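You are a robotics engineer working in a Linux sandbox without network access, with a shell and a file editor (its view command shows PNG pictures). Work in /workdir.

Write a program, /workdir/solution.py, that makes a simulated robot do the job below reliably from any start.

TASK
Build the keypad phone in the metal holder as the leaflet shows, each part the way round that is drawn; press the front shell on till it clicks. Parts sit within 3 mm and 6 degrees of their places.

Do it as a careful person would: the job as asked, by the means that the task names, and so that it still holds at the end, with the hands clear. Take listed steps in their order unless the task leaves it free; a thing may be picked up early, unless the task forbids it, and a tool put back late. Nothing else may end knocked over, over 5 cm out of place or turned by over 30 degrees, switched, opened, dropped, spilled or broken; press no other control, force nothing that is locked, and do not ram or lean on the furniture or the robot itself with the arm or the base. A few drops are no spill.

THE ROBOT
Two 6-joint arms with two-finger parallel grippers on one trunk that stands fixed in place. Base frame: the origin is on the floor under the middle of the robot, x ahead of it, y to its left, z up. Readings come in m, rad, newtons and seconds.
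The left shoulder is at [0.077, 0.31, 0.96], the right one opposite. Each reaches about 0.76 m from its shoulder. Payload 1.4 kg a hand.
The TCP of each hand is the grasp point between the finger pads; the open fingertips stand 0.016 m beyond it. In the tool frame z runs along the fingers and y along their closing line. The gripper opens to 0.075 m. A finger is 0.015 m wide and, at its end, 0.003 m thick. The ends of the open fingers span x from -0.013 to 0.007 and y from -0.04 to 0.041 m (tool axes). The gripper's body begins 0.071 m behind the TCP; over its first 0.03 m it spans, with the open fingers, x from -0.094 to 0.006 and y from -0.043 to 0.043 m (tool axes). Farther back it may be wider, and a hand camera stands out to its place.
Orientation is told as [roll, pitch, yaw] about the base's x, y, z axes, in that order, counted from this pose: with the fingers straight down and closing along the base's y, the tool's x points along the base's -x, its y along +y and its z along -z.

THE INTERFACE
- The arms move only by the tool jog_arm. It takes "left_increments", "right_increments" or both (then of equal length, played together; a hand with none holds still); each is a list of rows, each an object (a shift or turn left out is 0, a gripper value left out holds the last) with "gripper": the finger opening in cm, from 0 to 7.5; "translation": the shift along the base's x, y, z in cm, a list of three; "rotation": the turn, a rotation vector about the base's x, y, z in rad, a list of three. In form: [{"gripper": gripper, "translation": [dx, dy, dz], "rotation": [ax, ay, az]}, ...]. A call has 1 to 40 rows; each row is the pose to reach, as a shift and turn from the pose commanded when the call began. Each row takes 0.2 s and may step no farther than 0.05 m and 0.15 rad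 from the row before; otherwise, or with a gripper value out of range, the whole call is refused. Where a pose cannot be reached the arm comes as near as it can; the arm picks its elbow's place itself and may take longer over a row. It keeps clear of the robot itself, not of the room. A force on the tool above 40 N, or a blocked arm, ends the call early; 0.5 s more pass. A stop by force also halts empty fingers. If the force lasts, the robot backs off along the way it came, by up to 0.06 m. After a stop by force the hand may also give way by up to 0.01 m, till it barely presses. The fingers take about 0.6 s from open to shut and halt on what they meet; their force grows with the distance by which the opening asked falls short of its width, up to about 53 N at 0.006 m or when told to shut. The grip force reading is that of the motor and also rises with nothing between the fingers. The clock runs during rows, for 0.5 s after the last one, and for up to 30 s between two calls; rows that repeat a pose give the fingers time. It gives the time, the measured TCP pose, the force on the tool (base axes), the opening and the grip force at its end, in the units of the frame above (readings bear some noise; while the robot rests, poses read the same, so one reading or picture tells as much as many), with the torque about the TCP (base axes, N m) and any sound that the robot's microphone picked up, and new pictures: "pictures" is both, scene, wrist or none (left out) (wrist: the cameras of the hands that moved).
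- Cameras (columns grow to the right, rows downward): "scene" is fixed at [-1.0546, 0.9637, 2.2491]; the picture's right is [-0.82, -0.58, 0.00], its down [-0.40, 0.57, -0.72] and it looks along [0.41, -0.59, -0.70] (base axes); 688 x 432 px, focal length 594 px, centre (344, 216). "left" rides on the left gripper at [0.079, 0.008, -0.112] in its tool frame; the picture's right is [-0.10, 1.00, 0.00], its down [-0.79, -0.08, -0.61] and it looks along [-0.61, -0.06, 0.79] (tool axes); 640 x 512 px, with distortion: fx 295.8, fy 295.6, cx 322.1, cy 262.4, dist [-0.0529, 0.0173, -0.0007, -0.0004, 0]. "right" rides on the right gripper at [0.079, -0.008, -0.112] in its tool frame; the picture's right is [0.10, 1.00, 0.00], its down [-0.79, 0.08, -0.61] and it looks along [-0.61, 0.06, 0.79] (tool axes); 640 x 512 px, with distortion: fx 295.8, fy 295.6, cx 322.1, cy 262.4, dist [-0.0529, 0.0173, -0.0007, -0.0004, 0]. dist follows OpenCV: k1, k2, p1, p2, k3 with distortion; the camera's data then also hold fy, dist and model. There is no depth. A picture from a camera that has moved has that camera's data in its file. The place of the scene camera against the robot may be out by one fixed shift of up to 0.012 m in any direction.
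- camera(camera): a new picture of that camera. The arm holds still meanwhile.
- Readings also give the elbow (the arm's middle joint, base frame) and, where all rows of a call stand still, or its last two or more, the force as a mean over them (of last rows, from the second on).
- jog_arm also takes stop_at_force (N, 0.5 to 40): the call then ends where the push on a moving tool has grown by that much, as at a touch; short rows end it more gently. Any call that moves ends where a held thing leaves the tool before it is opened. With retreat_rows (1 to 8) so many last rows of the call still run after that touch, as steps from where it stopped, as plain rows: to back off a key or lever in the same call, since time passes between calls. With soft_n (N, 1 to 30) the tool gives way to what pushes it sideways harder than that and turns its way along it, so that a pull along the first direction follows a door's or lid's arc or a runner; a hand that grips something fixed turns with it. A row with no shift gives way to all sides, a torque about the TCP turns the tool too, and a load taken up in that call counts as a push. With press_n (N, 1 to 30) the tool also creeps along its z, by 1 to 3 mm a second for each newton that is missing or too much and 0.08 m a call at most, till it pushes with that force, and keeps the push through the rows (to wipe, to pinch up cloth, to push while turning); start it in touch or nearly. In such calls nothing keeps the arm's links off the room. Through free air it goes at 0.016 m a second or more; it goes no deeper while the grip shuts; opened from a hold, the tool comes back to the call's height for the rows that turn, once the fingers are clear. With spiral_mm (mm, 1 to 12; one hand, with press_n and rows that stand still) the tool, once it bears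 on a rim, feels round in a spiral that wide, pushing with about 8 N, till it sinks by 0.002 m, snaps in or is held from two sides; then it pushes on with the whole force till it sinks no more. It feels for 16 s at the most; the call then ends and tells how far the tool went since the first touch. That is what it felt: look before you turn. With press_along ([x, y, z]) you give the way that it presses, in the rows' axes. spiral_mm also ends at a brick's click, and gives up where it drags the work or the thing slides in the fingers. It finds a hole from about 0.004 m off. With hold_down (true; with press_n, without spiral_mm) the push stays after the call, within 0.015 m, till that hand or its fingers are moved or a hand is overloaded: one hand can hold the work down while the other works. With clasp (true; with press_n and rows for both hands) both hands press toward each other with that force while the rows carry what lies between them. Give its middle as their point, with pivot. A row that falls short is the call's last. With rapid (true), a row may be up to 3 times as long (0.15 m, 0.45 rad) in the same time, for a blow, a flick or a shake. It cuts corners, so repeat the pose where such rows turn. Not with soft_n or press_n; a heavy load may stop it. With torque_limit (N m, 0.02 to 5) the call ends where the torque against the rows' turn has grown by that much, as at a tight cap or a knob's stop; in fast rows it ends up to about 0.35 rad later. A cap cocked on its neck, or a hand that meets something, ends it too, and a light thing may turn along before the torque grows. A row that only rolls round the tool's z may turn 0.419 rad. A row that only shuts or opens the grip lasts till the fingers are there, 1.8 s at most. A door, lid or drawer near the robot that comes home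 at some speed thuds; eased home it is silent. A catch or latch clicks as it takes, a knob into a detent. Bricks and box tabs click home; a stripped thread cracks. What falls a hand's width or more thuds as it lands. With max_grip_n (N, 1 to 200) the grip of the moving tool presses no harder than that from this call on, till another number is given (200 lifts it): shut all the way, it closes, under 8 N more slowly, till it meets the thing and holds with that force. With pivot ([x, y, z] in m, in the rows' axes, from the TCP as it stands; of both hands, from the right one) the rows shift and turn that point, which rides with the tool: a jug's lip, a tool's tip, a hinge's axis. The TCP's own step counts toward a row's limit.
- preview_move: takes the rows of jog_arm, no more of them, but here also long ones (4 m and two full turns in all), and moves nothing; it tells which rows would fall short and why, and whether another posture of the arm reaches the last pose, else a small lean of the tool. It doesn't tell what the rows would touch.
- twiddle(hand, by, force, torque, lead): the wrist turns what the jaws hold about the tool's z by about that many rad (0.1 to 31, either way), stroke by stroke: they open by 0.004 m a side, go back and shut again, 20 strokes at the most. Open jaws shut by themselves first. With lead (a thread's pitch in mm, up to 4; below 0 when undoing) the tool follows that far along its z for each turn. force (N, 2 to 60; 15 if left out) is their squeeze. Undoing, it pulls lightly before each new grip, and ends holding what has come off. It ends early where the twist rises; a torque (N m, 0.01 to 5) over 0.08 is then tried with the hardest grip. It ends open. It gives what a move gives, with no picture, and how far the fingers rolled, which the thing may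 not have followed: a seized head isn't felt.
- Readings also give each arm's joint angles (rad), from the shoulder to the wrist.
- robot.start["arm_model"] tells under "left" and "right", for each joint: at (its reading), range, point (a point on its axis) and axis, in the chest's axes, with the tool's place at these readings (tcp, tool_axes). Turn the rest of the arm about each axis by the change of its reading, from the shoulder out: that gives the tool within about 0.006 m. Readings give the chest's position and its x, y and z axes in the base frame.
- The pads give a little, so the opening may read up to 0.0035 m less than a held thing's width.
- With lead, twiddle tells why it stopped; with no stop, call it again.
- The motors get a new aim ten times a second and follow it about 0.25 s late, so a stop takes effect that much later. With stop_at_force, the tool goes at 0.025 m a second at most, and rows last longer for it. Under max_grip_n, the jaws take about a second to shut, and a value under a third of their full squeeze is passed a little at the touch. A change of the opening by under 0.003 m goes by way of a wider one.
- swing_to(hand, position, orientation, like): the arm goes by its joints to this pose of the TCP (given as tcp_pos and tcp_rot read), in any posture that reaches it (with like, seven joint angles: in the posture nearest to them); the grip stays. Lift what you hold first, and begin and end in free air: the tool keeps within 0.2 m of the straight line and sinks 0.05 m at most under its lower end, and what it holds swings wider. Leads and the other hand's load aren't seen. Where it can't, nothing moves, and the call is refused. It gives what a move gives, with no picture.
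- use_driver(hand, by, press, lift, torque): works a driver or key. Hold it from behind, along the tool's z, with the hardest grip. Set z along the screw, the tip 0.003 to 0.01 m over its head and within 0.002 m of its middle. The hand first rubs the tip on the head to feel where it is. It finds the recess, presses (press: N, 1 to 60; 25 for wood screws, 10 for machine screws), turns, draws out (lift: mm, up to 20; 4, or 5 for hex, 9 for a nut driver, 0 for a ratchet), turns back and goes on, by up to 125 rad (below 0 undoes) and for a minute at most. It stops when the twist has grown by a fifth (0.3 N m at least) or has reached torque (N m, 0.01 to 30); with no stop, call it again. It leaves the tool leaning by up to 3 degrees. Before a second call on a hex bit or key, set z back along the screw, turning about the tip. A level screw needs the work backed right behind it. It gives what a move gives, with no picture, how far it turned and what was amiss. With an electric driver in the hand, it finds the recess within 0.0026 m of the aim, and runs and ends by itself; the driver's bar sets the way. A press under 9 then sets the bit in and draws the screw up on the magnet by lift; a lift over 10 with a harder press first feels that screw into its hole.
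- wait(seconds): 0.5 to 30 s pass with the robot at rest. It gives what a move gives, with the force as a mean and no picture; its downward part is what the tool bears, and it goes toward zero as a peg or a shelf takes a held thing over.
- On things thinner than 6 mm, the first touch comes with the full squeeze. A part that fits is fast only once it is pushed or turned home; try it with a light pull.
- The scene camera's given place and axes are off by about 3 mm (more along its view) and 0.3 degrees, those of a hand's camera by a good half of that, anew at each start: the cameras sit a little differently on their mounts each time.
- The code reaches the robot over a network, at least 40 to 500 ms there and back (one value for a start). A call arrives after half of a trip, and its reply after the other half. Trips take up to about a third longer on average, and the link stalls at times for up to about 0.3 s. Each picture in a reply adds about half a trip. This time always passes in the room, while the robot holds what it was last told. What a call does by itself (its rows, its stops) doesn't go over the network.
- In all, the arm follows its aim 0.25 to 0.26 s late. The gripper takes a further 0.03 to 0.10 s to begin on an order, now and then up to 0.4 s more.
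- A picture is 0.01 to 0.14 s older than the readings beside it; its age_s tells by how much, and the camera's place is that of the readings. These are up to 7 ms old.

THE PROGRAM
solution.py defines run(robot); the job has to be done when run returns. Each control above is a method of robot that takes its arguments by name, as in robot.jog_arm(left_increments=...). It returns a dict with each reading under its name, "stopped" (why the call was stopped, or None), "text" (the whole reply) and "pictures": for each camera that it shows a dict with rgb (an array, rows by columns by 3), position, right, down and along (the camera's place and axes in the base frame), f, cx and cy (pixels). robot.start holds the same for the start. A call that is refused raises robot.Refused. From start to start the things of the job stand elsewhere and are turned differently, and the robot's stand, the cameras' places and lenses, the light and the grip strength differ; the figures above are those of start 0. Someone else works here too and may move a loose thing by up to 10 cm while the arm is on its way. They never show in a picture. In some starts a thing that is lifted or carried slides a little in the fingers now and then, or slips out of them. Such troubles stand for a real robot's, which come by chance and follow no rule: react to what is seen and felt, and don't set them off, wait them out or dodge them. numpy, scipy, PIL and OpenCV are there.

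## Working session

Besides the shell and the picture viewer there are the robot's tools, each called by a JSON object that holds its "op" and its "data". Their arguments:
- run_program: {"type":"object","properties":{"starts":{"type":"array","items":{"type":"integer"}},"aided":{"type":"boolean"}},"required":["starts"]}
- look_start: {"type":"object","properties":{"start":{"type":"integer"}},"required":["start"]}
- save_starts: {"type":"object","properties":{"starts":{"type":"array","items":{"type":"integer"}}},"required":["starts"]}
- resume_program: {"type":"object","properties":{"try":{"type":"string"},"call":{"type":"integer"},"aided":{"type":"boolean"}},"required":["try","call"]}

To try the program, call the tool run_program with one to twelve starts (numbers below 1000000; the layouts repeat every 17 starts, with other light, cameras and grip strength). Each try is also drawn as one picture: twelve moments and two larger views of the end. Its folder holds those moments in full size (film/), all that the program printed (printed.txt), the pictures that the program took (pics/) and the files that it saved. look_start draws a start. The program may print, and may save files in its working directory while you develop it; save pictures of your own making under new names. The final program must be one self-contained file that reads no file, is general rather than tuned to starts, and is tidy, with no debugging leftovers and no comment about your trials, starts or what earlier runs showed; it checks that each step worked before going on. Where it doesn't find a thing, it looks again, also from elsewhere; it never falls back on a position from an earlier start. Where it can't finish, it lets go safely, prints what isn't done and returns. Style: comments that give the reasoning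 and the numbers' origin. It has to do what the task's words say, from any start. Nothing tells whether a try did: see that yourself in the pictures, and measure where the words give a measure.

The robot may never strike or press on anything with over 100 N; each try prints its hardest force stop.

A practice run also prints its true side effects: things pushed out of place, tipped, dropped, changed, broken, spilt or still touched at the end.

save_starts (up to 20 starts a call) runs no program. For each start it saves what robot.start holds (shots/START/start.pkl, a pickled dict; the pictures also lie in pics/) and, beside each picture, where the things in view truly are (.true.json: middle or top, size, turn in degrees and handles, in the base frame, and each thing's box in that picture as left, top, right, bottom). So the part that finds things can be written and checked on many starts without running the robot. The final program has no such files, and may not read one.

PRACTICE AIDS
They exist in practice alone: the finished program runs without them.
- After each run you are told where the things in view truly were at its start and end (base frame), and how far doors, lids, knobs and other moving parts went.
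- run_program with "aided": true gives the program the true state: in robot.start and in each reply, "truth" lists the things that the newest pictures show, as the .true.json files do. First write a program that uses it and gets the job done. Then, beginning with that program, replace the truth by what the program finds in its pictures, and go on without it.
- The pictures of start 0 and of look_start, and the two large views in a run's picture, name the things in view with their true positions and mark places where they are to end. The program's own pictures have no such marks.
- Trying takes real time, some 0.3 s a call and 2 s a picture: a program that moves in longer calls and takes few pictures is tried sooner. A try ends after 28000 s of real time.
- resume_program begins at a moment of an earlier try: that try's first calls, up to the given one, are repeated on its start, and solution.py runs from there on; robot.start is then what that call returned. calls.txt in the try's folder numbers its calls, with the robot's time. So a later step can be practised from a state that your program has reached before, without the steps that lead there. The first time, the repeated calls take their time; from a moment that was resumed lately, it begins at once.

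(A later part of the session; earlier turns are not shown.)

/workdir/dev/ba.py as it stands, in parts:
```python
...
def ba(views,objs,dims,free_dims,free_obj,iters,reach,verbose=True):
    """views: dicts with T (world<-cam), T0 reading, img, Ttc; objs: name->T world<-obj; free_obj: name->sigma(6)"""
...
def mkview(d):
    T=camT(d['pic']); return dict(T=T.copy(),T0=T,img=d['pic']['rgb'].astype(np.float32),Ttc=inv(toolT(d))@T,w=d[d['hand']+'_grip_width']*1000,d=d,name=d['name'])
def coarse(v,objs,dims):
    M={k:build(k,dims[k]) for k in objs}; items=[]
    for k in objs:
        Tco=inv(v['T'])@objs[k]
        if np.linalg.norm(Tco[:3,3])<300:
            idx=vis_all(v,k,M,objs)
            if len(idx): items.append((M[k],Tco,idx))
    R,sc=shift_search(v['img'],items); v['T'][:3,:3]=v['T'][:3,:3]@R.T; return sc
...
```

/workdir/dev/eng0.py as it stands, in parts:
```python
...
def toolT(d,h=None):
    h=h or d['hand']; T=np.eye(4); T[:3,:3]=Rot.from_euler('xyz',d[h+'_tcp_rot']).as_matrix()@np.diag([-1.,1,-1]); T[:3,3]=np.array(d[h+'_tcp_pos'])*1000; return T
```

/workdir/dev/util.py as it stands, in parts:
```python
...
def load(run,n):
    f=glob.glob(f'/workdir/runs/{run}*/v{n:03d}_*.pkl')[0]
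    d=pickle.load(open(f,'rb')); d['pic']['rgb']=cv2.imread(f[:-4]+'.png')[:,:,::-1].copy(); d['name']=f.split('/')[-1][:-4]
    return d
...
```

```bash
cd /workdir; ls; ls dev runs; wc -l dev/*.py; cat dev/base0.py dev/kin.py dev/look.py
```

```text
dev
pics
runs
shots
solution.py
start0
dev:
ba.py
ba2.pkl
base0.py
eng0.py
kin.py
look.py
mont.py
util.py

runs:
002_start1
003_start13
004_start13
005_start15
006_start15
007_start15
   67 dev/ba.py
   23 dev/base0.py
  176 dev/eng0.py
   27 dev/kin.py
   33 dev/look.py
   17 dev/mont.py
   37 dev/util.py
  380 total
import numpy as np, math, time, pickle
from scipy.spatial.transform import Rotation as Rot
R0=np.diag([-1.,1,-1])
def rpy2R(r): return Rot.from_euler('xyz',r).as_matrix()@R0
def R2rpy(R): return Rot.from_matrix(R@R0).as_euler('xyz')
class Arm:
    def __init__(s,robot,side):
        s.r=robot; s.side=side; s.last=robot.start
    @property
    def p(s): return np.array(s.last[s.side+'_tcp_pos'])
    @property
    def R(s): return rpy2R(s.last[s.side+'_tcp_rot'])
    def jog(s,rows,**k):
        s.last=s.r.jog_arm(**{s.side+'_increments':rows},**k); return s.last
    def goto(s,p,rpy,grip=None,step=0.04,hold=0,**k):
        d=np.array(p)-s.p; w=Rot.from_matrix(rpy2R(rpy)@s.R.T).as_rotvec()
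        n=int(max(1,math.ceil(np.linalg.norm(d)/step),math.ceil(np.linalg.norm(w)/0.13)))
        rows=[]
        for i in list(range(1,n+1))+[n]*hold:
            r={'translation':list(d*100*i/n),'rotation':list(w*i/n)}
            if grip is not None: r['gripper']=grip*100
            rows.append(r)
        return s.jog(rows,**k)
class Chain:
    def __init__(s,start,side):
        m=start['arm_model'][side]; k=[0,1,3,4,5,6]
        s.at=np.array(m['at'])[k]; s.rng=np.array(m['range'])[k]
        s.pt=np.array(m['point'])[k]+start['chest position']; s.ax=np.array(m['axis'])[k]
        s.ax/=np.linalg.norm(s.ax,axis=1)[:,None]
        s.p0=np.array(m['tcp'])+start['chest position']
        s.R0=Rot.from_matrix(np.array(m['tool_axes']).T).as_matrix()
    def fk(s,q,jac=False):
        R=np.eye(3); t=np.zeros(3); P=[];A=[]
        for i in range(6):
            P.append(R@s.pt[i]+t); A.append(R@s.ax[i])
            Ri=Rot.from_rotvec(s.ax[i]*(q[i]-s.at[i])).as_matrix()
            t=t+R@(s.pt[i]-Ri@s.pt[i]); R=R@Ri
        p=R@s.p0+t; Rt=R@s.R0
        if not jac: return p,Rt
        A=np.array(A); J=np.vstack([np.cross(A,p-np.array(P)).T,A.T])
        return p,Rt,J
    def ik(s,p,R,q):
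        q=np.array(q,float)
        for it in range(60):
            pp,RR,J=s.fk(q,True)
            e=np.r_[p-pp,Rot.from_matrix(R@RR.T).as_rotvec()]
            if np.abs(e).max()<1e-6: break
            dq=np.linalg.solve(J.T@J+1e-5*np.eye(6),J.T@e)
            q+=dq*min(1,0.4/np.abs(dq).max())
        return q,np.abs(e).max()
import cv2
class Rig:
    def __init__(s,robot):
        s.r=robot; s.arm={h:Arm(robot,h) for h in('left','right')}; s.ch={h:Chain(robot.start,h) for h in s.arm}; s.n=0
        s.cam={}
        for h,a in s.arm.items():
            p=robot.start['pictures'][h]; R=a.R
            s.cam[h]=(R.T@(p['position']-a.p), R.T@np.array([p['right'],p['down'],p['along']]).T)
    def q(s,h): return np.array(s.arm[h].last[h+'_joint angles'])[[0,1,3,4,5,6]]
    def ok(s,h,p,R):
        q0=np.array([0,0.5,1.3,1.0,1.57,0.]); sg=1 if h=='right' else -1
        az=math.atan2(p[1]+0.3*sg,p[0]-0.06); q0[0]=sg*az
        yaw=R2rpy(R)[2]; q0[5]=sg*(az-yaw)
        q,e=s.ch[h].ik(p,R,q0); r=s.ch[h].rng
        return e<1e-4 and (q>r[:,0]+0.04).all() and (q<r[:,1]-0.04).all() and q[2]>0.35
    def snap(s,h,tag):
        r=s.r.camera(camera=h); s.save(r,h,tag); return r
    def save(s,r,h,tag):
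        d={k:v for k,v in r.items() if k!='pictures'}; d.update(s.arm[h].last if h+'_tcp_pos' not in d else {}); d.pop('pictures',None)
        p=dict(r['pictures'][h]); name=f'v{s.n:03d}_{h}_{tag}'; s.n+=1
        cv2.imwrite(name+'.png',p.pop('rgb')[:,:,::-1]); d['pic']=p; d['hand']=h
        pickle.dump(d,open(name+'.pkl','wb'))
    def view(s,h,tgt,yaw,pitch,row=110,zmin=0.795,roll=0,tag=''):
        R=Rot.from_euler('z',yaw).as_matrix()@Rot.from_euler('y',pitch).as_matrix()@Rot.from_euler('x',roll).as_matrix()@R0
        cp,cR=s.cam[h]; ray=R@cR@np.array([0,(row-262)/296,1.]); ray/=np.linalg.norm(ray)
        low=min((R@np.array([x,y,z]))[2] for x,y,z in[(0.007,.04,.016),(0.007,-.04,.016),(-.013,.04,.016),(-.013,-.04,.016),(0.1,0.03,-0.1),(0.1,-0.03,-0.1)])
        z=zmin-low; cz=z+(R@cp)[2]; d=(tgt[2]-cz)/ray[2]; p=np.array(tgt)-d*ray-R@cp
        if not s.ok(h,p,R): print('skip',tag,yaw,pitch); return
        a=s.arm[h]
        if Rot.from_matrix(R@a.R.T).magnitude()>0.7 : a.goto(a.p+[0,0,0.03],R2rpy(a.R))
        a.goto(p+[0,0,0.02],R2rpy(R)); r=a.goto(p,R2rpy(R),hold=1,pictures='wrist')
        if r['stopped']: print(r['stopped'])
        s.save(r,h,tag); print(s.n-1,tag,round(yaw,2),pitch,round(d,3),np.round(a.p-p,4))
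```

```bash
cd /workdir; cat dev/util.py dev/eng0.py dev/ba.py
```

```text
import numpy as np, cv2, pickle, glob, math
from scipy.spatial.transform import Rotation as Rot
np.set_printoptions(precision=2,suppress=True,linewidth=170)
def load(run,n):
    f=glob.glob(f'/workdir/runs/{run}*/v{n:03d}_*.pkl')[0]
    d=pickle.load(open(f,'rb')); d['pic']['rgb']=cv2.imread(f[:-4]+'.png')[:,:,::-1].copy(); d['name']=f.split('/')[-1][:-4]
    return d
def camT(p):
    T=np.eye(4); T[:3,:3]=Rot.from_matrix(np.array([p['right'],p['down'],p['along']]).T).as_matrix(); T[:3,3]=np.array(p['position'])*1000; return T
K=np.array([[295.8,0,322.1],[0,295.6,262.4],[0,0,1]]); D=np.array([-0.0529,0.0173,-0.0007,-0.0004,0])
def proj(Tco,P):
    X=P@Tco[:3,:3].T+Tco[:3,3]; x=X[...,0]/X[...,2]; y=X[...,1]/X[...,2]; r=x*x+y*y; k=1+D[0]*r+D[1]*r*r
    return np.stack([K[0,0]*(x*k+2*D[2]*x*y+D[3]*(r+2*x*x))+K[0,2],K[1,1]*(y*k+D[2]*(r+2*y*y)+2*D[3]*x*y)+K[1,2]],-1)
def pose(x,y,z,yaw=0):
    T=np.eye(4); T[:3,:3]=Rot.from_euler('z',yaw,degrees=True).as_matrix(); T[:3,3]=x,y,z; return T
inv=np.linalg.inv
def rect(rgb,Tco,z,xr,yr,s,grid=5):
    xs=np.arange(xr[0],xr[1],1/s); ys=np.arange(yr[1],yr[0],-1/s); X,Y=np.meshgrid(xs,ys)
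    uv=proj(Tco,np.stack([X,Y,0*X+z],-1)).astype(np.float32)
    im=cv2.remap(rgb,uv[...,0],uv[...,1],cv2.INTER_CUBIC)
    return drawgrid(im,xr,yr,s,grid) if grid else im
def drawgrid(im,xr,yr,s,grid):
    im=np.ascontiguousarray(im)
    for x in range(int(math.ceil(xr[0]/grid))*grid,int(xr[1])+1,grid):
        u=int(round((x-xr[0])*s))
        for y in range(int(math.ceil(yr[0]/grid))*grid,int(yr[1])+1,grid):
            v=int(round((yr[1]-y)*s)); cv2.circle(im,(u,v),1,(0,255,255),-1)
        if x%(2*grid)==0: cv2.putText(im,str(x),(u-8,12),0,0.4,(0,255,255))
    for y in range(int(math.ceil(yr[0]/grid))*grid,int(yr[1])+1,grid):
        if y%(2*grid)==0: cv2.putText(im,str(y),(0,int((yr[1]-y)*s)+4),0,0.4,(0,255,255))
    return im
def save(f,im): cv2.imwrite(f,np.ascontiguousarray(im[:,:,::-1]))
def tile(ims,c):
    h=max(i.shape[0] for i in ims); w=max(i.shape[1] for i in ims); r=(len(ims)+c-1)//c
    M=np.zeros((h*r,w*c,3),np.uint8)
    for k,i in enumerate(ims): M[(k//c)*h:(k//c)*h+i.shape[0],(k%c)*w:(k%c)*w+i.shape[1]]=i
    return M
# offline calibration engine
import sys; sys.path.insert(0,'/workdir/dev')
from util import *
CUE=dict(red=(1,-1,0),green=(-1,1,0),blue=(-1,0,1),yellow=(.5,.5,-1),light=(1/3,1/3,1/3),dark=(-1/3,-1/3,-1/3),grey=(-1,-.5,1.5),mat=(-1,-.6,.8),floor=(2,0,0))
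def box(x,y,w,h,r=0):
    if r<=0: return np.array([(x-w/2,y-h/2),(x+w/2,y-h/2),(x+w/2,y+h/2),(x-w/2,y+h/2)])
    P=[]
    for k,(sx,sy) in enumerate(((1,-1),(1,1),(-1,1),(-1,-1))):
        for a in np.linspace(0,np.pi/2,5)+(k-1)*np.pi/2:
            P.append((x+sx*(w/2-r)+r*np.cos(a),y+sy*(h/2-r)+r*np.sin(a)))
    return np.array(P)
def disc(x,y,r,n=16):
    a=np.arange(n)*2*np.pi/n; r=r/np.cos(np.pi/n); return np.c_[x+r*np.cos(a),y+r*np.sin(a)]
class Model:
    def __init__(s,counts=None,step=2.0):
        s.rows=[]; s.solids=[]; s.counts=[]; s.given=counts; s.step=step; s.tag=[]
    def edge(s,a,b,out,cue,kind,tag=''):
        # kind 0 flat; 1 top edge that is a silhouette when the side faces away; 2 bottom edge when the side faces us
        a=np.array(a,float);b=np.array(b,float); L=np.linalg.norm(b-a)
        n=s.given[len(s.counts)] if s.given is not None else (0 if L<0.3 else max(1,int(round((L-1.0)/s.step))))
        s.counts.append(n); m=min(0.7,L/2)
        for t in (m+(L-2*m)*(np.arange(n)+.5)/max(n,1))/max(L,1e-9):
            s.rows.append(np.r_[a+(b-a)*t,(b-a)/L,out,CUE[cue],kind]); s.tag.append(tag)
    def loop(s,poly,z,cue,kind=0,hole=False,tag='',only=None):
        for i,(a,b) in enumerate(zip(poly,np.roll(poly,-1,0))):
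            if only is not None and i not in only: continue
            d=(b-a)/max(1e-9,np.linalg.norm(b-a)); o=np.array([d[1],-d[0],0])*(-1 if hole else 1)
            s.edge([*a,z],[*b,z],o,cue,kind,tag)
    def solid(s,poly,z0,z1):
        A=[(0,0,1),(0,0,-1)]; b=[z1,-z0]
        for p,q in zip(poly,np.roll(poly,-1,0)):
            d=q-p; L=np.linalg.norm(d)
            if L>1e-6: n=np.array([d[1],-d[0],0])/L; A.append(n); b.append(n[:2]@p)
        s.solids.append((np.array(A,float),np.array(b,float)))
    def block(s,poly,z0,z1,cue,tag='',bottom=True):
        s.loop(poly,z1,cue,1,tag=tag+'T')
        if bottom: s.loop(poly,z0,cue,2,tag=tag+'B')
        s.solid(poly,z0,z1)
    def done(s):
        R=np.array(s.rows); s.P,s.T,s.O,s.W,s.kind=R[:,:3],R[:,3:6],R[:,6:9],R[:,9:12],R[:,12]; s.tag=np.array(s.tag); return s
def hidden(solids,c,P,grow):
    h=np.zeros(len(P),bool)
    for A,b in solids:
        n=(b+grow-A@c)[None]; d=(P-c)@A.T
        with np.errstate(divide='ignore',invalid='ignore'): t=n/d
        tin=np.where(d<0,t,0).max(1); tout=np.where(d>0,t,1).min(1)
        h|=(tin<np.minimum(tout,1))
    return h
def visible(m,Tco):
    c=inv(Tco)[:3,3]; v=c-m.P; v/=np.linalg.norm(v,axis=1)[:,None]; f=(v*m.O).sum(1)
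    ok=np.where(m.kind==1,f<0.0,np.where(m.kind==2,f>0.0,True))&(v[:,2]>0.2)
    X=m.P@Tco[:3,:3].T+Tco[:3,3]
    ok&=(X[:,2]>30)&(np.abs(X[:,0])<1.25*X[:,2])&(np.abs(X[:,1])<1.05*X[:,2])
    uv=proj(Tco,m.P); ok&=(uv[:,0]>6)&(uv[:,0]<633)&(uv[:,1]>6)&(uv[:,1]<505)
    ok&=~hidden(m.solids,c,m.P,-0.25)
    return ok
def sample(img,uv):
    sh=uv.shape[:-1]; u=uv.reshape(sh[0],-1,2).astype(np.float32)
    return cv2.remap(img,u[...,0],u[...,1],cv2.INTER_LINEAR,borderMode=cv2.BORDER_REPLICATE).reshape(*sh,-1)
def normals(m,Tco,idx):
    uv=proj(Tco,m.P[idx]); t=proj(Tco,m.P[idx]+0.1*m.T[idx])-uv; t/=np.linalg.norm(t,axis=1)[:,None]
    n=np.c_[t[:,1],-t[:,0]]; o=proj(Tco,m.P[idx]+0.1*m.O[idx])-uv
    return uv,t,n*np.sign((n*o).sum(1))[:,None]
def match(img,m,Tco,idx,reach):
    uv,t,n=normals(m,Tco,idx)
    s=np.arange(-reach-2.5,reach+2.6,0.5)
    pr=sample(img,uv[:,None,None]+s[None,:,None,None]*n[:,None,None]+np.array([-1,0,1.])[None,None,:,None]*t[:,None,None]).mean(2)
    f=(np.log(pr+20)*m.W[idx][:,None]).sum(2)
    g=f[:,3:-7]-f[:,7:-3]; sc=s[5:-5]
    k=(np.minimum(g,0.5+0.2*g)*np.exp(-0.5*(sc/(reach*0.9))**2)).argmax(1); i=np.arange(len(k)); strength=g[i,k]
    w=pr[i[:,None],k[:,None]+np.arange(11)]   # +-2.5 px
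    c=w[:,1:3].mean(1)-w[:,8:10].mean(1); h=(w*c[:,None]).sum(2); d=h[:,:-2]-h[:,2:]   # at -2..2
    j=d[:,2:7].argmax(1)+2; a,b,e=d[i,j-1],d[i,j],d[i,j+1]
    off=sc[k]+0.5*(j-4)+0.5*np.clip(0.5*(a-e)/np.minimum(a-2*b+e,-1e-6),-1,1)
    good=(strength>0.07)&(b>=a)&(b>=e)
    return idx[good],(uv+n*off[:,None])[good],n[good],np.minimum(1,strength[good]/0.25)
def shift_search(img,items,R=25,rots=(-3,-1.5,0,1.5,3)):
    L=cv2.GaussianBlur(np.log(img+20),(0,0),1.2); G=np.dstack([cv2.Sobel(L,cv2.CV_32F,1,0)/8,cv2.Sobel(L,cv2.CV_32F,0,1)/8])
    U=[];N=[];W=[]
    for m,T,idx in items:
        uv,t,n=normals(m,T,idx); U.append(uv);N.append(n);W.append(m.W[idx])
    U=np.vstack(U);N=np.vstack(N);W=np.vstack(W); st=max(1,len(U)//300); U,N,W=U[::st],N[::st],W[::st]
    sh=np.stack(np.meshgrid(np.arange(-R,R+1,1.5),np.arange(-R,R+1,1.5)),-1).reshape(-1,2); best=(-1e9,)
    c=U.mean(0)
    for r in rots:
        a=np.radians(r); Ur=(U-c)@np.array([[np.cos(a),np.sin(a)],[-np.sin(a),np.cos(a)]])+c
        q=Ur[:,None]+sh[None]
        g=-(sample(np.ascontiguousarray(G[...,:3]),q)*W[:,None]).sum(2)*N[:,:1]-(sample(np.ascontiguousarray(G[...,3:]),q)*W[:,None]).sum(2)*N[:,1:]
        sc=np.tanh(g/0.06).mean(0); k=sc.argmax()
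        if sc[k]>best[0]: best=(sc[k],U,Ur+sh[k])
    ray=lambda u:(lambda x:x/np.linalg.norm(x,axis=1)[:,None])(np.c_[cv2.undistortPoints(u[:,None].astype(float),K,D)[:,0],np.ones(len(u))])
    return Rot.align_vectors(ray(best[2]),ray(best[1]))[0].as_matrix(),best[0]
def delta(v):
    T=np.eye(4); T[:3,:3]=Rot.from_rotvec(v[3:]).as_matrix(); T[:3,3]=v[:3]; return T
def undelta(T): return np.r_[T[:3,3],Rot.from_matrix(T[:3,:3]).as_rotvec()]

DIMS=dict(
 holder=dict(w=86,h=156,sx=37,sy=72,sr=3.3,sz=0.3,yw=52,yh=6,yy=-72,t=10),
 rear=dict(w=52,h=122,rim=4),
 front=dict(w=52,h=122,t=13,aw=32.5,ah=35.5,ay=23,bw=34.5,bh=45,by=-29,sy=51,sw=12,sh=2),
 board=dict(w=41,h=111,t=1.6,pw=26,ph=30,py=21,dx=11,dy=7.5,d0=-10,dr=2.3),
 battery=dict(w=36,h=52,t=7,sy=21,px=9,pd=5,pw=3,ph=3.4,py=23.5),
 display=dict(w=35,h=43,t=5,sw=32,sh=35,sy=2.8,ow=22,oy=-16.7),
 keypad=dict(w=36,h=46,t=4,kz=8,kw=10,kx=11,kh=5.8,ky=7.5,k0=-18.7,gh=11.5,gy=15),
 speaker=dict(w=24,h=13,t=7,a=18,b=8),
 camera=dict(w=12,t=7,a=7),
 motor=dict(r=6,t=7,a=3.5),
 torch=dict(w=16,h=8,t=7,x=4,a=5,b=5),
 earpiece=dict(w=14,h=7,t=5,a=9,b=2.4),
 matL=dict(w=170,h=270,t=4),matR=dict(w=170,h=290,t=4))
def build(name,d,counts=None):
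    m=Model(counts,step=6 if name.startswith('mat') else 2.0); g=type('D',(),d)
    if name=='holder':
        m.block(box(0,0,g.w,g.h,5),-g.t,0,'grey','plate',bottom=False)
        for sx in(-1,1):
            for sy in(-1,1): m.loop(disc(sx*g.sx,sy*g.sy,g.sr,12),g.sz,'dark',tag='screw')
        m.loop(box(0,g.yy,g.yw,g.yh),0,'yellow',tag='strip')
    elif name.startswith('mat'): m.block(box(0,0,g.w,g.h,6),0,g.t,'mat',bottom=False)
    elif name=='rear':
        for z,kind in((g.rim,1),(0,2)):
            for sg in(-1,1):
                k=0 if kind==2 else 1
                m.edge((sg*g.w/2,-56+10*k,z),(sg*g.w/2,56-10*k,z),(sg,0,0),'red',kind,'TB'[kind-1])
                m.edge((-21+8*k,sg*g.h/2,z),(21-8*k,sg*g.h/2,z),(0,sg,0),'red',kind,'TB'[kind-1])
        for sx in(-1,1):
            for sy in(-1,1): m.solid(box(sx*20,sy*54,9,11),4,12)
    elif name=='front':
        m.block(box(0,0,g.w,g.h,4),0,g.t,'red')
        m.loop(box(0,g.ay,g.aw,g.ah),g.t,'red',1,hole=True,tag='win'); m.loop(box(0,g.by,g.bw,g.bh),g.t,'red',1,hole=True,tag='win')
        m.loop(box(0,g.sy,g.sw,g.sh),g.t,'red',hole=True,tag='slot')
    elif name=='board':
        for z,kind in((g.t,1),(0,2)):
            for sg in(-1,1):
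                for y0,y1 in((-42,-17),(8,31)): m.edge((sg*g.w/2,y0,z),(sg*g.w/2,y1,z),(sg,0,0),'green',kind,'side')
                m.edge((sg*11,g.h/2,z),(sg*19,g.h/2,z),(0,1,0),'green',kind,'end')
            m.edge((-7,-g.h/2,z),(7,-g.h/2,z),(0,-1,0),'green',kind,'end')
        m.loop(box(0,g.py,g.pw,g.ph),g.t,'green',hole=True,tag='shield')
        for i in(-1,0,1):
            for j in range(6): m.loop(disc(i*g.dx,g.d0-j*g.dy,g.dr,8),g.t,'red',tag='dot')
        m.solid(box(0,0,g.w,g.h),0,g.t)
    elif name=='battery':
        P=box(0,(g.sy-g.h/2)/2,g.w,g.sy+g.h/2); m.loop(P,g.t,'blue',1,only=(0,1,3),tag='T'); m.loop(P,g.t,'blue',0,only=(2,),tag='strip'); m.loop(box(0,0,g.w,g.h),0,'blue',2,tag='B')
        m.loop(box(0,(g.sy+g.h/2)/2,g.w,g.h/2-g.sy),g.t,'light',only=(1,2,3),tag='white')
        for i in(-1,0,1): m.loop(box(g.px+i*g.pd,g.py,g.pw,g.ph),g.t,'yellow',tag='pad')
        m.solid(box(0,0,g.w,g.h),0,g.t)
    elif name=='display':
        m.loop(box(0,g.sy,g.sw,g.sh),g.t,'dark',tag='screen'); m.loop(box(0,(g.oy-g.h/2)/2,g.ow,g.oy+g.h/2),g.t,'yellow',tag='flex')
        m.block(box(0,0,g.w,g.h),0,g.t,'light',bottom=False)
    elif name=='keypad':
        m.block(box(0,0,g.w,g.h,2),0,g.t,'light',bottom=False)
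        for i in(-1,0,1):
            for j in range(4): m.loop(box(i*g.kx,g.k0+j*g.ky,g.kw,g.kh),g.kz,'light',1,tag='key')
        m.loop(box(-g.kx,g.gy,g.kw,g.gh),g.kz,'green',1,tag='g'); m.loop(box(g.kx,g.gy,g.kw,g.gh),g.kz,'red',1,tag='r')
    elif name=='speaker':
        m.block(box(0,0,g.w,g.h,2.5),0,g.t,'dark'); m.loop(box(0,0,g.a,g.b,g.b/2-0.2),g.t,'light',tag='mark')
    elif name=='camera':
        m.block(box(0,0,g.w,g.w,0.8),0,g.t,'yellow'); m.loop(box(0,0,g.a,g.a),g.t,'yellow',hole=True,tag='mark')
    elif name=='motor':
        m.block(disc(0,0,g.r),0,g.t,'light',bottom=False); m.loop(disc(0,0,g.a,12),g.t,'blue',tag='mark')
    elif name=='torch':
        m.block(box(0,0,g.w,g.h,0.8),0,g.t,'light')
        for i in(-1,1): m.loop(box(i*g.x,0,g.a,g.b),g.t,'yellow',tag='mark')
    elif name=='earpiece':
        m.block(box(0,0,g.w,g.h,1.2),0,g.t,'yellow'); m.loop(box(0,0,g.a,g.b),g.t,'yellow',hole=True,tag='mark')
    return m.done()
def hull(P):
    from scipy.spatial import ConvexHull
    e=np.unique(np.round(ConvexHull(P).equations,6),axis=0); return e[:,:3],-e[:,3]
def fingers(w):
    S=[]
    for sg in(-1,1):
        S.append(hull(np.array([(x,sg*(w/2+y),z) for x,y,z in[(7,0,16),(-5,0,16),(7,3,16),(-5,3,16),(7,0,-71),(7,24,-71),(-72,0,-71),(-72,24,-71)]])))
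    S.append(hull(np.array([(x,y,z) for x in(8,-100) for y in(-62,62) for z in(-62,-110)])))
    return S
def toolT(d,h=None):
    h=h or d['hand']; T=np.eye(4); T[:3,:3]=Rot.from_euler('xyz',d[h+'_tcp_rot']).as_matrix()@np.diag([-1.,1,-1]); T[:3,3]=np.array(d[h+'_tcp_pos'])*1000; return T
from eng0 import *
import scipy.sparse as sp, scipy.sparse.linalg as spl
def ba(views,objs,dims,free_dims,free_obj,iters,reach,verbose=True):
    """views: dicts with T (world<-cam), T0 reading, img, Ttc; objs: name->T world<-obj; free_obj: name->sigma(6)"""
    names=list(objs); obj0={k:v.copy() for k,v in objs.items()}
    for it in range(iters):
        M={k:build(k,dims[k]) for k in names}
        dP={}
        for k,p in free_dims:
            d=dict(dims[k]); d[p]+=0.01; dP[k,p]=(build(k,d,M[k].counts).P-M[k].P)/0.01
        nv=len(views); n=6*nv+6*len(names)+len(free_dims); H=np.zeros((n,n)); b=np.zeros(n); stats={}
        for vi,v in enumerate(views):
            Tcw=inv(v['T']); v['n']=0; v['res']=[]; v['m']=[]
            for oi,k in enumerate(names):
                m=M[k]; Tco=Tcw@objs[k]
                if np.linalg.norm(Tco[:3,3])>(450 if k.startswith('mat') else 330): continue
                idx=vis_all(v,k,M,objs)
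                if len(idx)<4: continue
                idx,u,nn,w=match(v['img'],m,Tco,idx,reach)
                if len(idx)<3: continue
                P=m.P[idx]; f=lambda T,P=P:(proj(T,P)*nn).sum(1); f0=f(Tco); r=(u*nn).sum(1)-f0
                cols=[];J=[]
                for j in range(6):
                    e=np.zeros(6); e[j]=1e-4
                    J.append((f(inv(v['T']@delta(e))@objs[k])-f0)/1e-4); cols.append(6*vi+j)
                    J.append((f(Tco@delta(e))-f0)/1e-4); cols.append(6*nv+6*oi+j)
                for di,(kk,p) in enumerate(free_dims):
                    if kk==k: J.append((f(Tco,P+0.01*dP[kk,p][idx])-f0)/0.01); cols.append(6*nv+6*len(names)+di)
                J=np.array(J).T; c=max(0.35,reach/4); ww=w/(1+(r/c)**2)**1.5/0.5**2
                H[np.ix_(cols,cols)]+=J.T@(J*ww[:,None]); b[cols]+=J.T@(ww*r)
                v['n']+=len(r); v['res']+=list(r); v['m'].append((k,idx,u,r))
                for t in set(m.tag[idx]): stats.setdefault((k,t),[]).extend(r[m.tag[idx]==t])
            e=undelta(inv(v['T'])@v['T0']); s=1/np.array([10,10,10,.06,.06,.06])**2; i=6*vi+np.arange(6); H[i,i]+=s; b[i]+=s*e
        for oi,k in enumerate(names):
            s=1/np.array(free_obj[k])**2; i=6*nv+6*oi+np.arange(6); H[i,i]+=s; b[i]+=s*undelta(inv(objs[k])@obj0[k])
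        i=np.arange(6*nv+6*len(names),n); H[i,i]+=1
        x=np.linalg.solve(H,b); C=np.linalg.inv(H)
        for vi,v in enumerate(views): v['T']=v['T']@delta(x[6*vi:6*vi+6]); v['sd']=np.sqrt(np.diag(C)[6*vi:6*vi+6])
        for oi,k in enumerate(names): objs[k]=objs[k]@delta(x[6*nv+6*oi:6*nv+6*oi+6])
        for di,(k,p) in enumerate(free_dims): dims[k][p]+=x[6*nv+6*len(names)+di]
        if verbose: print(it,'median res',np.median(np.abs(np.concatenate([v['res'] for v in views]))).round(3),flush=True)
    return stats
def vis_all(v,k,M,objs):
    m=M[k]; Tco=inv(v['T'])@objs[k]; idx=np.flatnonzero(visible(m,Tco))
    if not len(idx): return idx
    X=m.P[idx]@Tco[:3,:3].T+Tco[:3,3]; Ttc=v['Ttc']
    idx=idx[~hidden(fingers(v['w']),Ttc[:3,3],X@Ttc[:3,:3].T+Ttc[:3,3],2)]
    for o in objs:
        if o!=k and len(idx) and not o.startswith('mat'):
            T=inv(objs[o])@objs[k]; S=M[o].solids if o!='rear' else M[o].solids+[hull(np.array([(x,y,z) for x in(-26,26) for y in(-61,61) for z in(0,4)]))]
            idx=idx[~hidden(S,(inv(objs[o])@v['T'])[:3,3],m.P[idx]@T[:3,:3].T+T[:3,3],0.5 if o!='holder' else -0.5)]
    return idx
def mkview(d):
    T=camT(d['pic']); return dict(T=T.copy(),T0=T,img=d['pic']['rgb'].astype(np.float32),Ttc=inv(toolT(d))@T,w=d[d['hand']+'_grip_width']*1000,d=d,name=d['name'])
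def coarse(v,objs,dims):
    M={k:build(k,dims[k]) for k in objs}; items=[]
    for k in objs:
        Tco=inv(v['T'])@objs[k]
        if np.linalg.norm(Tco[:3,3])<300:
            idx=vis_all(v,k,M,objs)
            if len(idx): items.append((M[k],Tco,idx))
    R,sc=shift_search(v['img'],items); v['T'][:3,:3]=v['T'][:3,:3]@R.T; return sc
def draw(v,s=2):
    im=cv2.resize(v['d']['pic']['rgb'],None,fx=s,fy=s,interpolation=cv2.INTER_CUBIC)
    for k,idx,u,r in v['m']:
        for p,e in zip(u,r): cv2.circle(im,tuple(np.round((p+.5)*s-.5).astype(int)),1,(0,255,0) if abs(e)<.5 else (255,0,255),-1)
    return im
```

```bash
cd /workdir; sed -n '/^def run/,$p' solution.py; ls runs/007_start15 | head -80; tail -30 runs/007_start15/printed.txt
```

```text
def run(robot):
    g=Rig(robot); a=g.arm['right']; log=[]
    g.arm['left'].goto([0.3,0.35,0.95],[0,0,0]); a.goto([0.35,-0.1,0.9],[0,-0.2,0])
    a.goto([0.44,0.03,0.80],[0,-0.3,0],grip=0.02); a.goto([0.44,0.03,0.80],[0,-0.3,0])
    def jog(rows,tag,**k):
        t=time.time()
        r=a.jog([{'translation':list(np.array(x[:3])*100),'rotation':list(x[3:6]) if len(x)>3 else [0,0,0]} for x in rows],**k)
        log.append((tag,rows,{k:v for k,v in r.items() if k not in('pictures','truth')},time.time()-t)); return r
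    rs=np.random.RandomState(1)
    for i in range(24):
        e=np.array([0,0.001,0]) if i<8 else np.array([0.001,0,0]) if i<14 else np.zeros(3) if i<16 else rs.uniform(-.003,.003,3)
        r=jog([e,e],'pic',pictures='wrist'); g.save(r,'right','small')
    up=np.array([0,0,0.012])
    for mode,rows in (('one',[-up]),('ramp3',[-up*i/3 for i in range(1,4)]),('ramp10',[-up*i/10 for i in range(1,11)]),('ease',[-up*(1-0.55**i) for i in range(1,8)]+[-up])):
        for k in range(10):
            jog([up],'up'); jog(rows,mode)
    for k in range(8): jog([[0,0,0]],'hold')
    for k in range(12): jog([[0,0,0.00001*(-1)**k]],'tiny')
    pickle.dump(log,open('log.pkl','wb'))
calls.txt
film
film.png
log.pkl
pics
printed.txt
solution.py
v000_right_small.pkl
v000_right_small.png
v001_right_small.pkl
v001_right_small.png
v002_right_small.pkl
v002_right_small.png
v003_right_small.pkl
v003_right_small.png
v004_right_small.pkl
v004_right_small.png
v005_right_small.pkl
v005_right_small.png
v006_right_small.pkl
v006_right_small.png
v007_right_small.pkl
v007_right_small.png
v008_right_small.pkl
v008_right_small.png
v009_right_small.pkl
v009_right_small.png
v010_right_small.pkl
v010_right_small.png
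v011_right_small.pkl
v011_right_small.png
v012_right_small.pkl
v012_right_small.png
v013_right_small.pkl
v013_right_small.png
v014_right_small.pkl
v014_right_small.png
v015_right_small.pkl
v015_right_small.png
v016_right_small.pkl
v016_right_small.png
v017_right_small.pkl
v017_right_small.png
v018_right_small.pkl
v018_right_small.png
v019_right_small.pkl
v019_right_small.png
v020_right_small.pkl
v020_right_small.png
v021_right_small.pkl
v021_right_small.png
v022_right_small.pkl
v022_right_small.png
v023_right_small.pkl
v023_right_small.png
```

```bash
cd /workdir; cat > dev/an7.py <<'E'
from ba import *
views,objs,dims=pickle.load(open('dev/ba2.pkl','rb'))
V=[mkview(load('007',i)) for i in range(24)]
for v in V: coarse(v,objs,dims)
fo={k:[.01,.01,.01,1e-4,1e-4,1e-4] for k in objs}
for reach in (5,3,2): ba(V,objs,dims,[],fo,2,reach,False)
p0=None
for v in V:
    Tt=v['T']@inv(v['Ttc']); Tr=toolT(v['d'])
    if p0 is None: p0=Tt[:3,3].copy(); r0=Tr[:3,3].copy(); c0=v['T0'][:3,3].copy(); q0=np.array(v['d']['right_joint angles'])
    print(v['n'],'vis',Tt[:3,3]-p0,'read',Tr[:3,3]-r0,'diff',Tt[:3,3]-p0-(Tr[:3,3]-r0),'Ttc',v['Ttc'][:3,3],(np.array(v['d']['right_joint angles'])-q0)*1000)
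log=pickle.load(open('runs/007_start15/log.pkl','rb'))
for mode in ('up','one','ramp3','ramp10','ease','hold','tiny'):
    P=np.array([l[2]['right_tcp_pos'] for l in log if l[0]==mode])*1000
    print(mode,P.mean(0),P.std(0), np.mean([l[3] for l in log if l[0]==mode]))
    if mode in('hold','tiny','one','ease'): print(P.T)
E
PYTHONPATH=dev python dev/an7.py
```

```text
Traceback (most recent call last):
  File "/workdir/dev/an7.py", line 1, in <module>
    from ba import *
  File "/workdir/dev/ba.py", line 1, in <module>
    from eng0 import *
  File "/workdir/dev/eng0.py", line 3, in <module>
    from util import *
  File "/workdir/dev/util.py", line 1, in <module>
    import numpy as np, cv2, pickle, glob, math
ModuleNotFoundError: No module named 'cv2'
```

```bash
cd /workdir; echo $PYTHONPATH; python dev/an7.py
```

```text
586 vis [0. 0. 0.] read [0. 0. 0.] diff [0. 0. 0.] Ttc [  78.72   -6.8  -112.57] [0. 0. 0. 0. 0. 0. 0.]
576 vis [ 0.16  1.74 -0.  ] read [ 0.3  1.7 -0.3] diff [-0.14  0.04  0.3 ] Ttc [  78.5    -6.58 -112.3 ] [  2.   9.   0. -14.   7.   0.   2.]
575 vis [ 0.36  2.93 -0.86] read [ 0.5  2.7 -1.1] diff [-0.14  0.23  0.24] Ttc [  78.69   -6.98 -112.36] [  4.  12.   0. -18.   7.   0.   2.]
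573 vis [ 0.19  4.2  -0.86] read [ 0.3  4.3 -1.2] diff [-0.11 -0.1   0.34] Ttc [  78.63   -6.78 -112.23] [  5.  16.   0. -27.  11.   0.   6.]
568 vis [ 0.1   5.38 -1.23] read [ 0.4  5.4 -1.5] diff [-0.3  -0.02  0.27] Ttc [  78.38   -6.98 -112.36] [  7.  21.   0. -34.  14.   0.   6.]
577 vis [-0.03  6.45 -1.35] read [ 0.3  6.2 -1.7] diff [-0.33  0.25  0.35] Ttc [  78.4    -7.1  -112.58] [  9.  24.   0. -39.  18.   0.   7.]
583 vis [-0.23  6.9  -0.19] read [-0.1  7.  -0.6] diff [-0.13 -0.1   0.41] Ttc [  78.64   -6.78 -111.83] [ 11.  23.   0. -41.  18.   0.   9.]
588 vis [ 0.99  8.33 -1.42] read [ 1.2  8.5 -1.1] diff [-0.21 -0.17 -0.32] Ttc [  78.45   -6.96 -112.22] [ 11.  31.   0. -55.  23.   0.   9.]
583 vis [ 1.01  8.34 -1.52] read [ 1.1  8.3 -1.6] diff [-0.09  0.04  0.08] Ttc [  78.63   -6.76 -112.25] [ 11.  33.   0. -55.  23.   0.   9.]
585 vis [ 1.61  8.75 -0.46] read [ 1.7  8.8 -0.6] diff [-0.09 -0.05  0.14] Ttc [  78.64   -6.68 -112.15] [ 11.  37.   0. -67.  32.   0.   9.]
590 vis [ 2.63  9.9  -0.5 ] read [ 3.   9.4 -0.6] diff [-0.37  0.5   0.1 ] Ttc [  78.83   -6.98 -112.21] [  9.  42.   0. -77.  37.   0.   9.]
588 vis [ 3.35 10.57 -0.7 ] read [ 3.9  9.9 -0.8] diff [-0.55  0.67  0.1 ] Ttc [  78.71   -6.88 -112.27] [  9.  49.   0. -89.  42.   0.   9.]
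586 vis [ 3.57 10.68 -1.03] read [ 4.4  9.6 -1.2] diff [-0.83  1.08  0.17] Ttc [  78.8    -7.   -112.29] [  9.  51.   0. -91.  42.   0.   9.]
583 vis [ 4.56 11.53 -0.97] read [ 5.7 10.3 -1.2] diff [-1.14  1.23  0.23] Ttc [  78.73   -6.79 -112.17] [   7.   57.    0. -103.   47.    0.    9.]
583 vis [ 4.6  11.55 -0.96] read [ 5.7 10.3 -1.2] diff [-1.1   1.25  0.24] Ttc [  78.73   -6.79 -112.17] [   7.   57.    0. -105.   47.    0.    9.]
581 vis [ 4.65 11.65 -0.98] read [ 5.8 10.4 -1.2] diff [-1.15  1.25  0.22] Ttc [  78.5    -6.89 -112.33] [   7.   57.    0. -105.   47.    0.    9.]
583 vis [ 4.61 11.61 -2.75] read [ 5.4 10.6 -2.8] diff [-0.79  1.01  0.05] Ttc [  78.5    -6.9  -112.61] [   9.   61.    0. -105.   46.    0.    9.]
555 vis [  2.8    9.34 -10.22] read [  3.    8.7 -10.5] diff [-0.2   0.64  0.28] Ttc [  78.6    -6.95 -112.29] [  9.  57.   0. -67.  14.   5.   9.]
553 vis [  0.01   6.43 -13.56] read [  0.8   6.1 -13.1] diff [-0.79  0.33 -0.46] Ttc [  78.32   -6.5  -112.57] [  9.  54.   0. -51.   9.   4.   9.]
559 vis [  0.2    7.18 -12.13] read [  0.8   6.7 -11.9] diff [-0.6   0.48 -0.23] Ttc [  78.28   -6.97 -112.47] [  9.  51.   0. -49.   9.   4.   9.]
559 vis [ -0.15   7.58 -13.23] read [ -0.1   7.7 -13.3] diff [-0.05 -0.12  0.07] Ttc [  78.63   -6.97 -112.37] [ 12.  51.   0. -44.   2.   5.  13.]
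557 vis [ -0.27   7.68 -13.2 ] read [  0.1   7.5 -13.2] diff [-0.37  0.18 -0.  ] Ttc [  78.53   -6.97 -112.34] [ 12.  51.   0. -44.   2.   5.  11.]
555 vis [ -2.94   5.34 -13.69] read [ -2.7   4.9 -13.9] diff [-0.24  0.44  0.21] Ttc [  78.68   -7.11 -112.33] [ 11.  40.   0. -20.  -5.   5.  11.]
554 vis [ -1.41   6.5  -11.41] read [  0.3   4.8 -11.3] diff [-1.71  1.7  -0.11] Ttc [  78.54   -7.09 -112.36] [  7.  38.   0. -28.  -3.   4.   9.]
up [439.5   34.97 799.19] [0.72 0.69 1.23] 1.0064128577709197
one [442.32  38.06 796.53] [0.87 0.76 1.42] 0.8678055524826049
[[442.7 442.7 441.7 443.3 442.2 440.8 441.3 442.1 443.9 442.5]
 [ 38.9  38.3  38.3  38.6  38.3  36.7  36.8  37.8  39.1  37.8]
 [795.2 795.6 795.8 798.  796.4 794.4 795.9 797.3 799.5 797.2]]
ramp3 [442.4   37.84 796.75] [0.69 0.48 0.96] 1.0459581375122071
ramp10 [442.3   37.06 796.17] [0.55 0.37 0.68] 1.7522457838058472
ease [442.09  36.89 795.92] [0.31 0.35 0.53] 1.7408992290496825
[[442.  442.  442.1 442.2 442.3 441.8 441.9 442.6 441.5 442.5]
 [ 36.9  36.7  36.6  36.9  37.7  36.5  36.7  37.3  36.6  37. ]
 [795.5 795.8 795.9 796.1 796.1 796.  795.4 797.  795.  796.4]]
hold [441.96  37.14 795.91] [0.42 0.26 0.28] 0.8723112046718597
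[[442.4 442.4 442.4 441.1 441.8 441.8 441.9 441.9]
 [ 37.   37.   36.9  37.8  37.1  37.1  37.1  37.1]
 [796.3 796.3 796.2 795.7 795.7 795.7 795.7 795.7]]
tiny [441.93  37.17 795.63] [0.04 0.04 0.05] 0.9674163659413656
[[441.9 441.9 441.9 441.9 441.9 441.9 441.9 441.9 441.9 442.  442.  442. ]
 [ 37.1  37.1  37.1  37.2  37.2  37.2  37.2  37.2  37.2  37.2  37.2  37.2]
 [795.7 795.7 795.7 795.7 795.6 795.6 795.6 795.6 795.6 795.6 795.6 795.6]]
```

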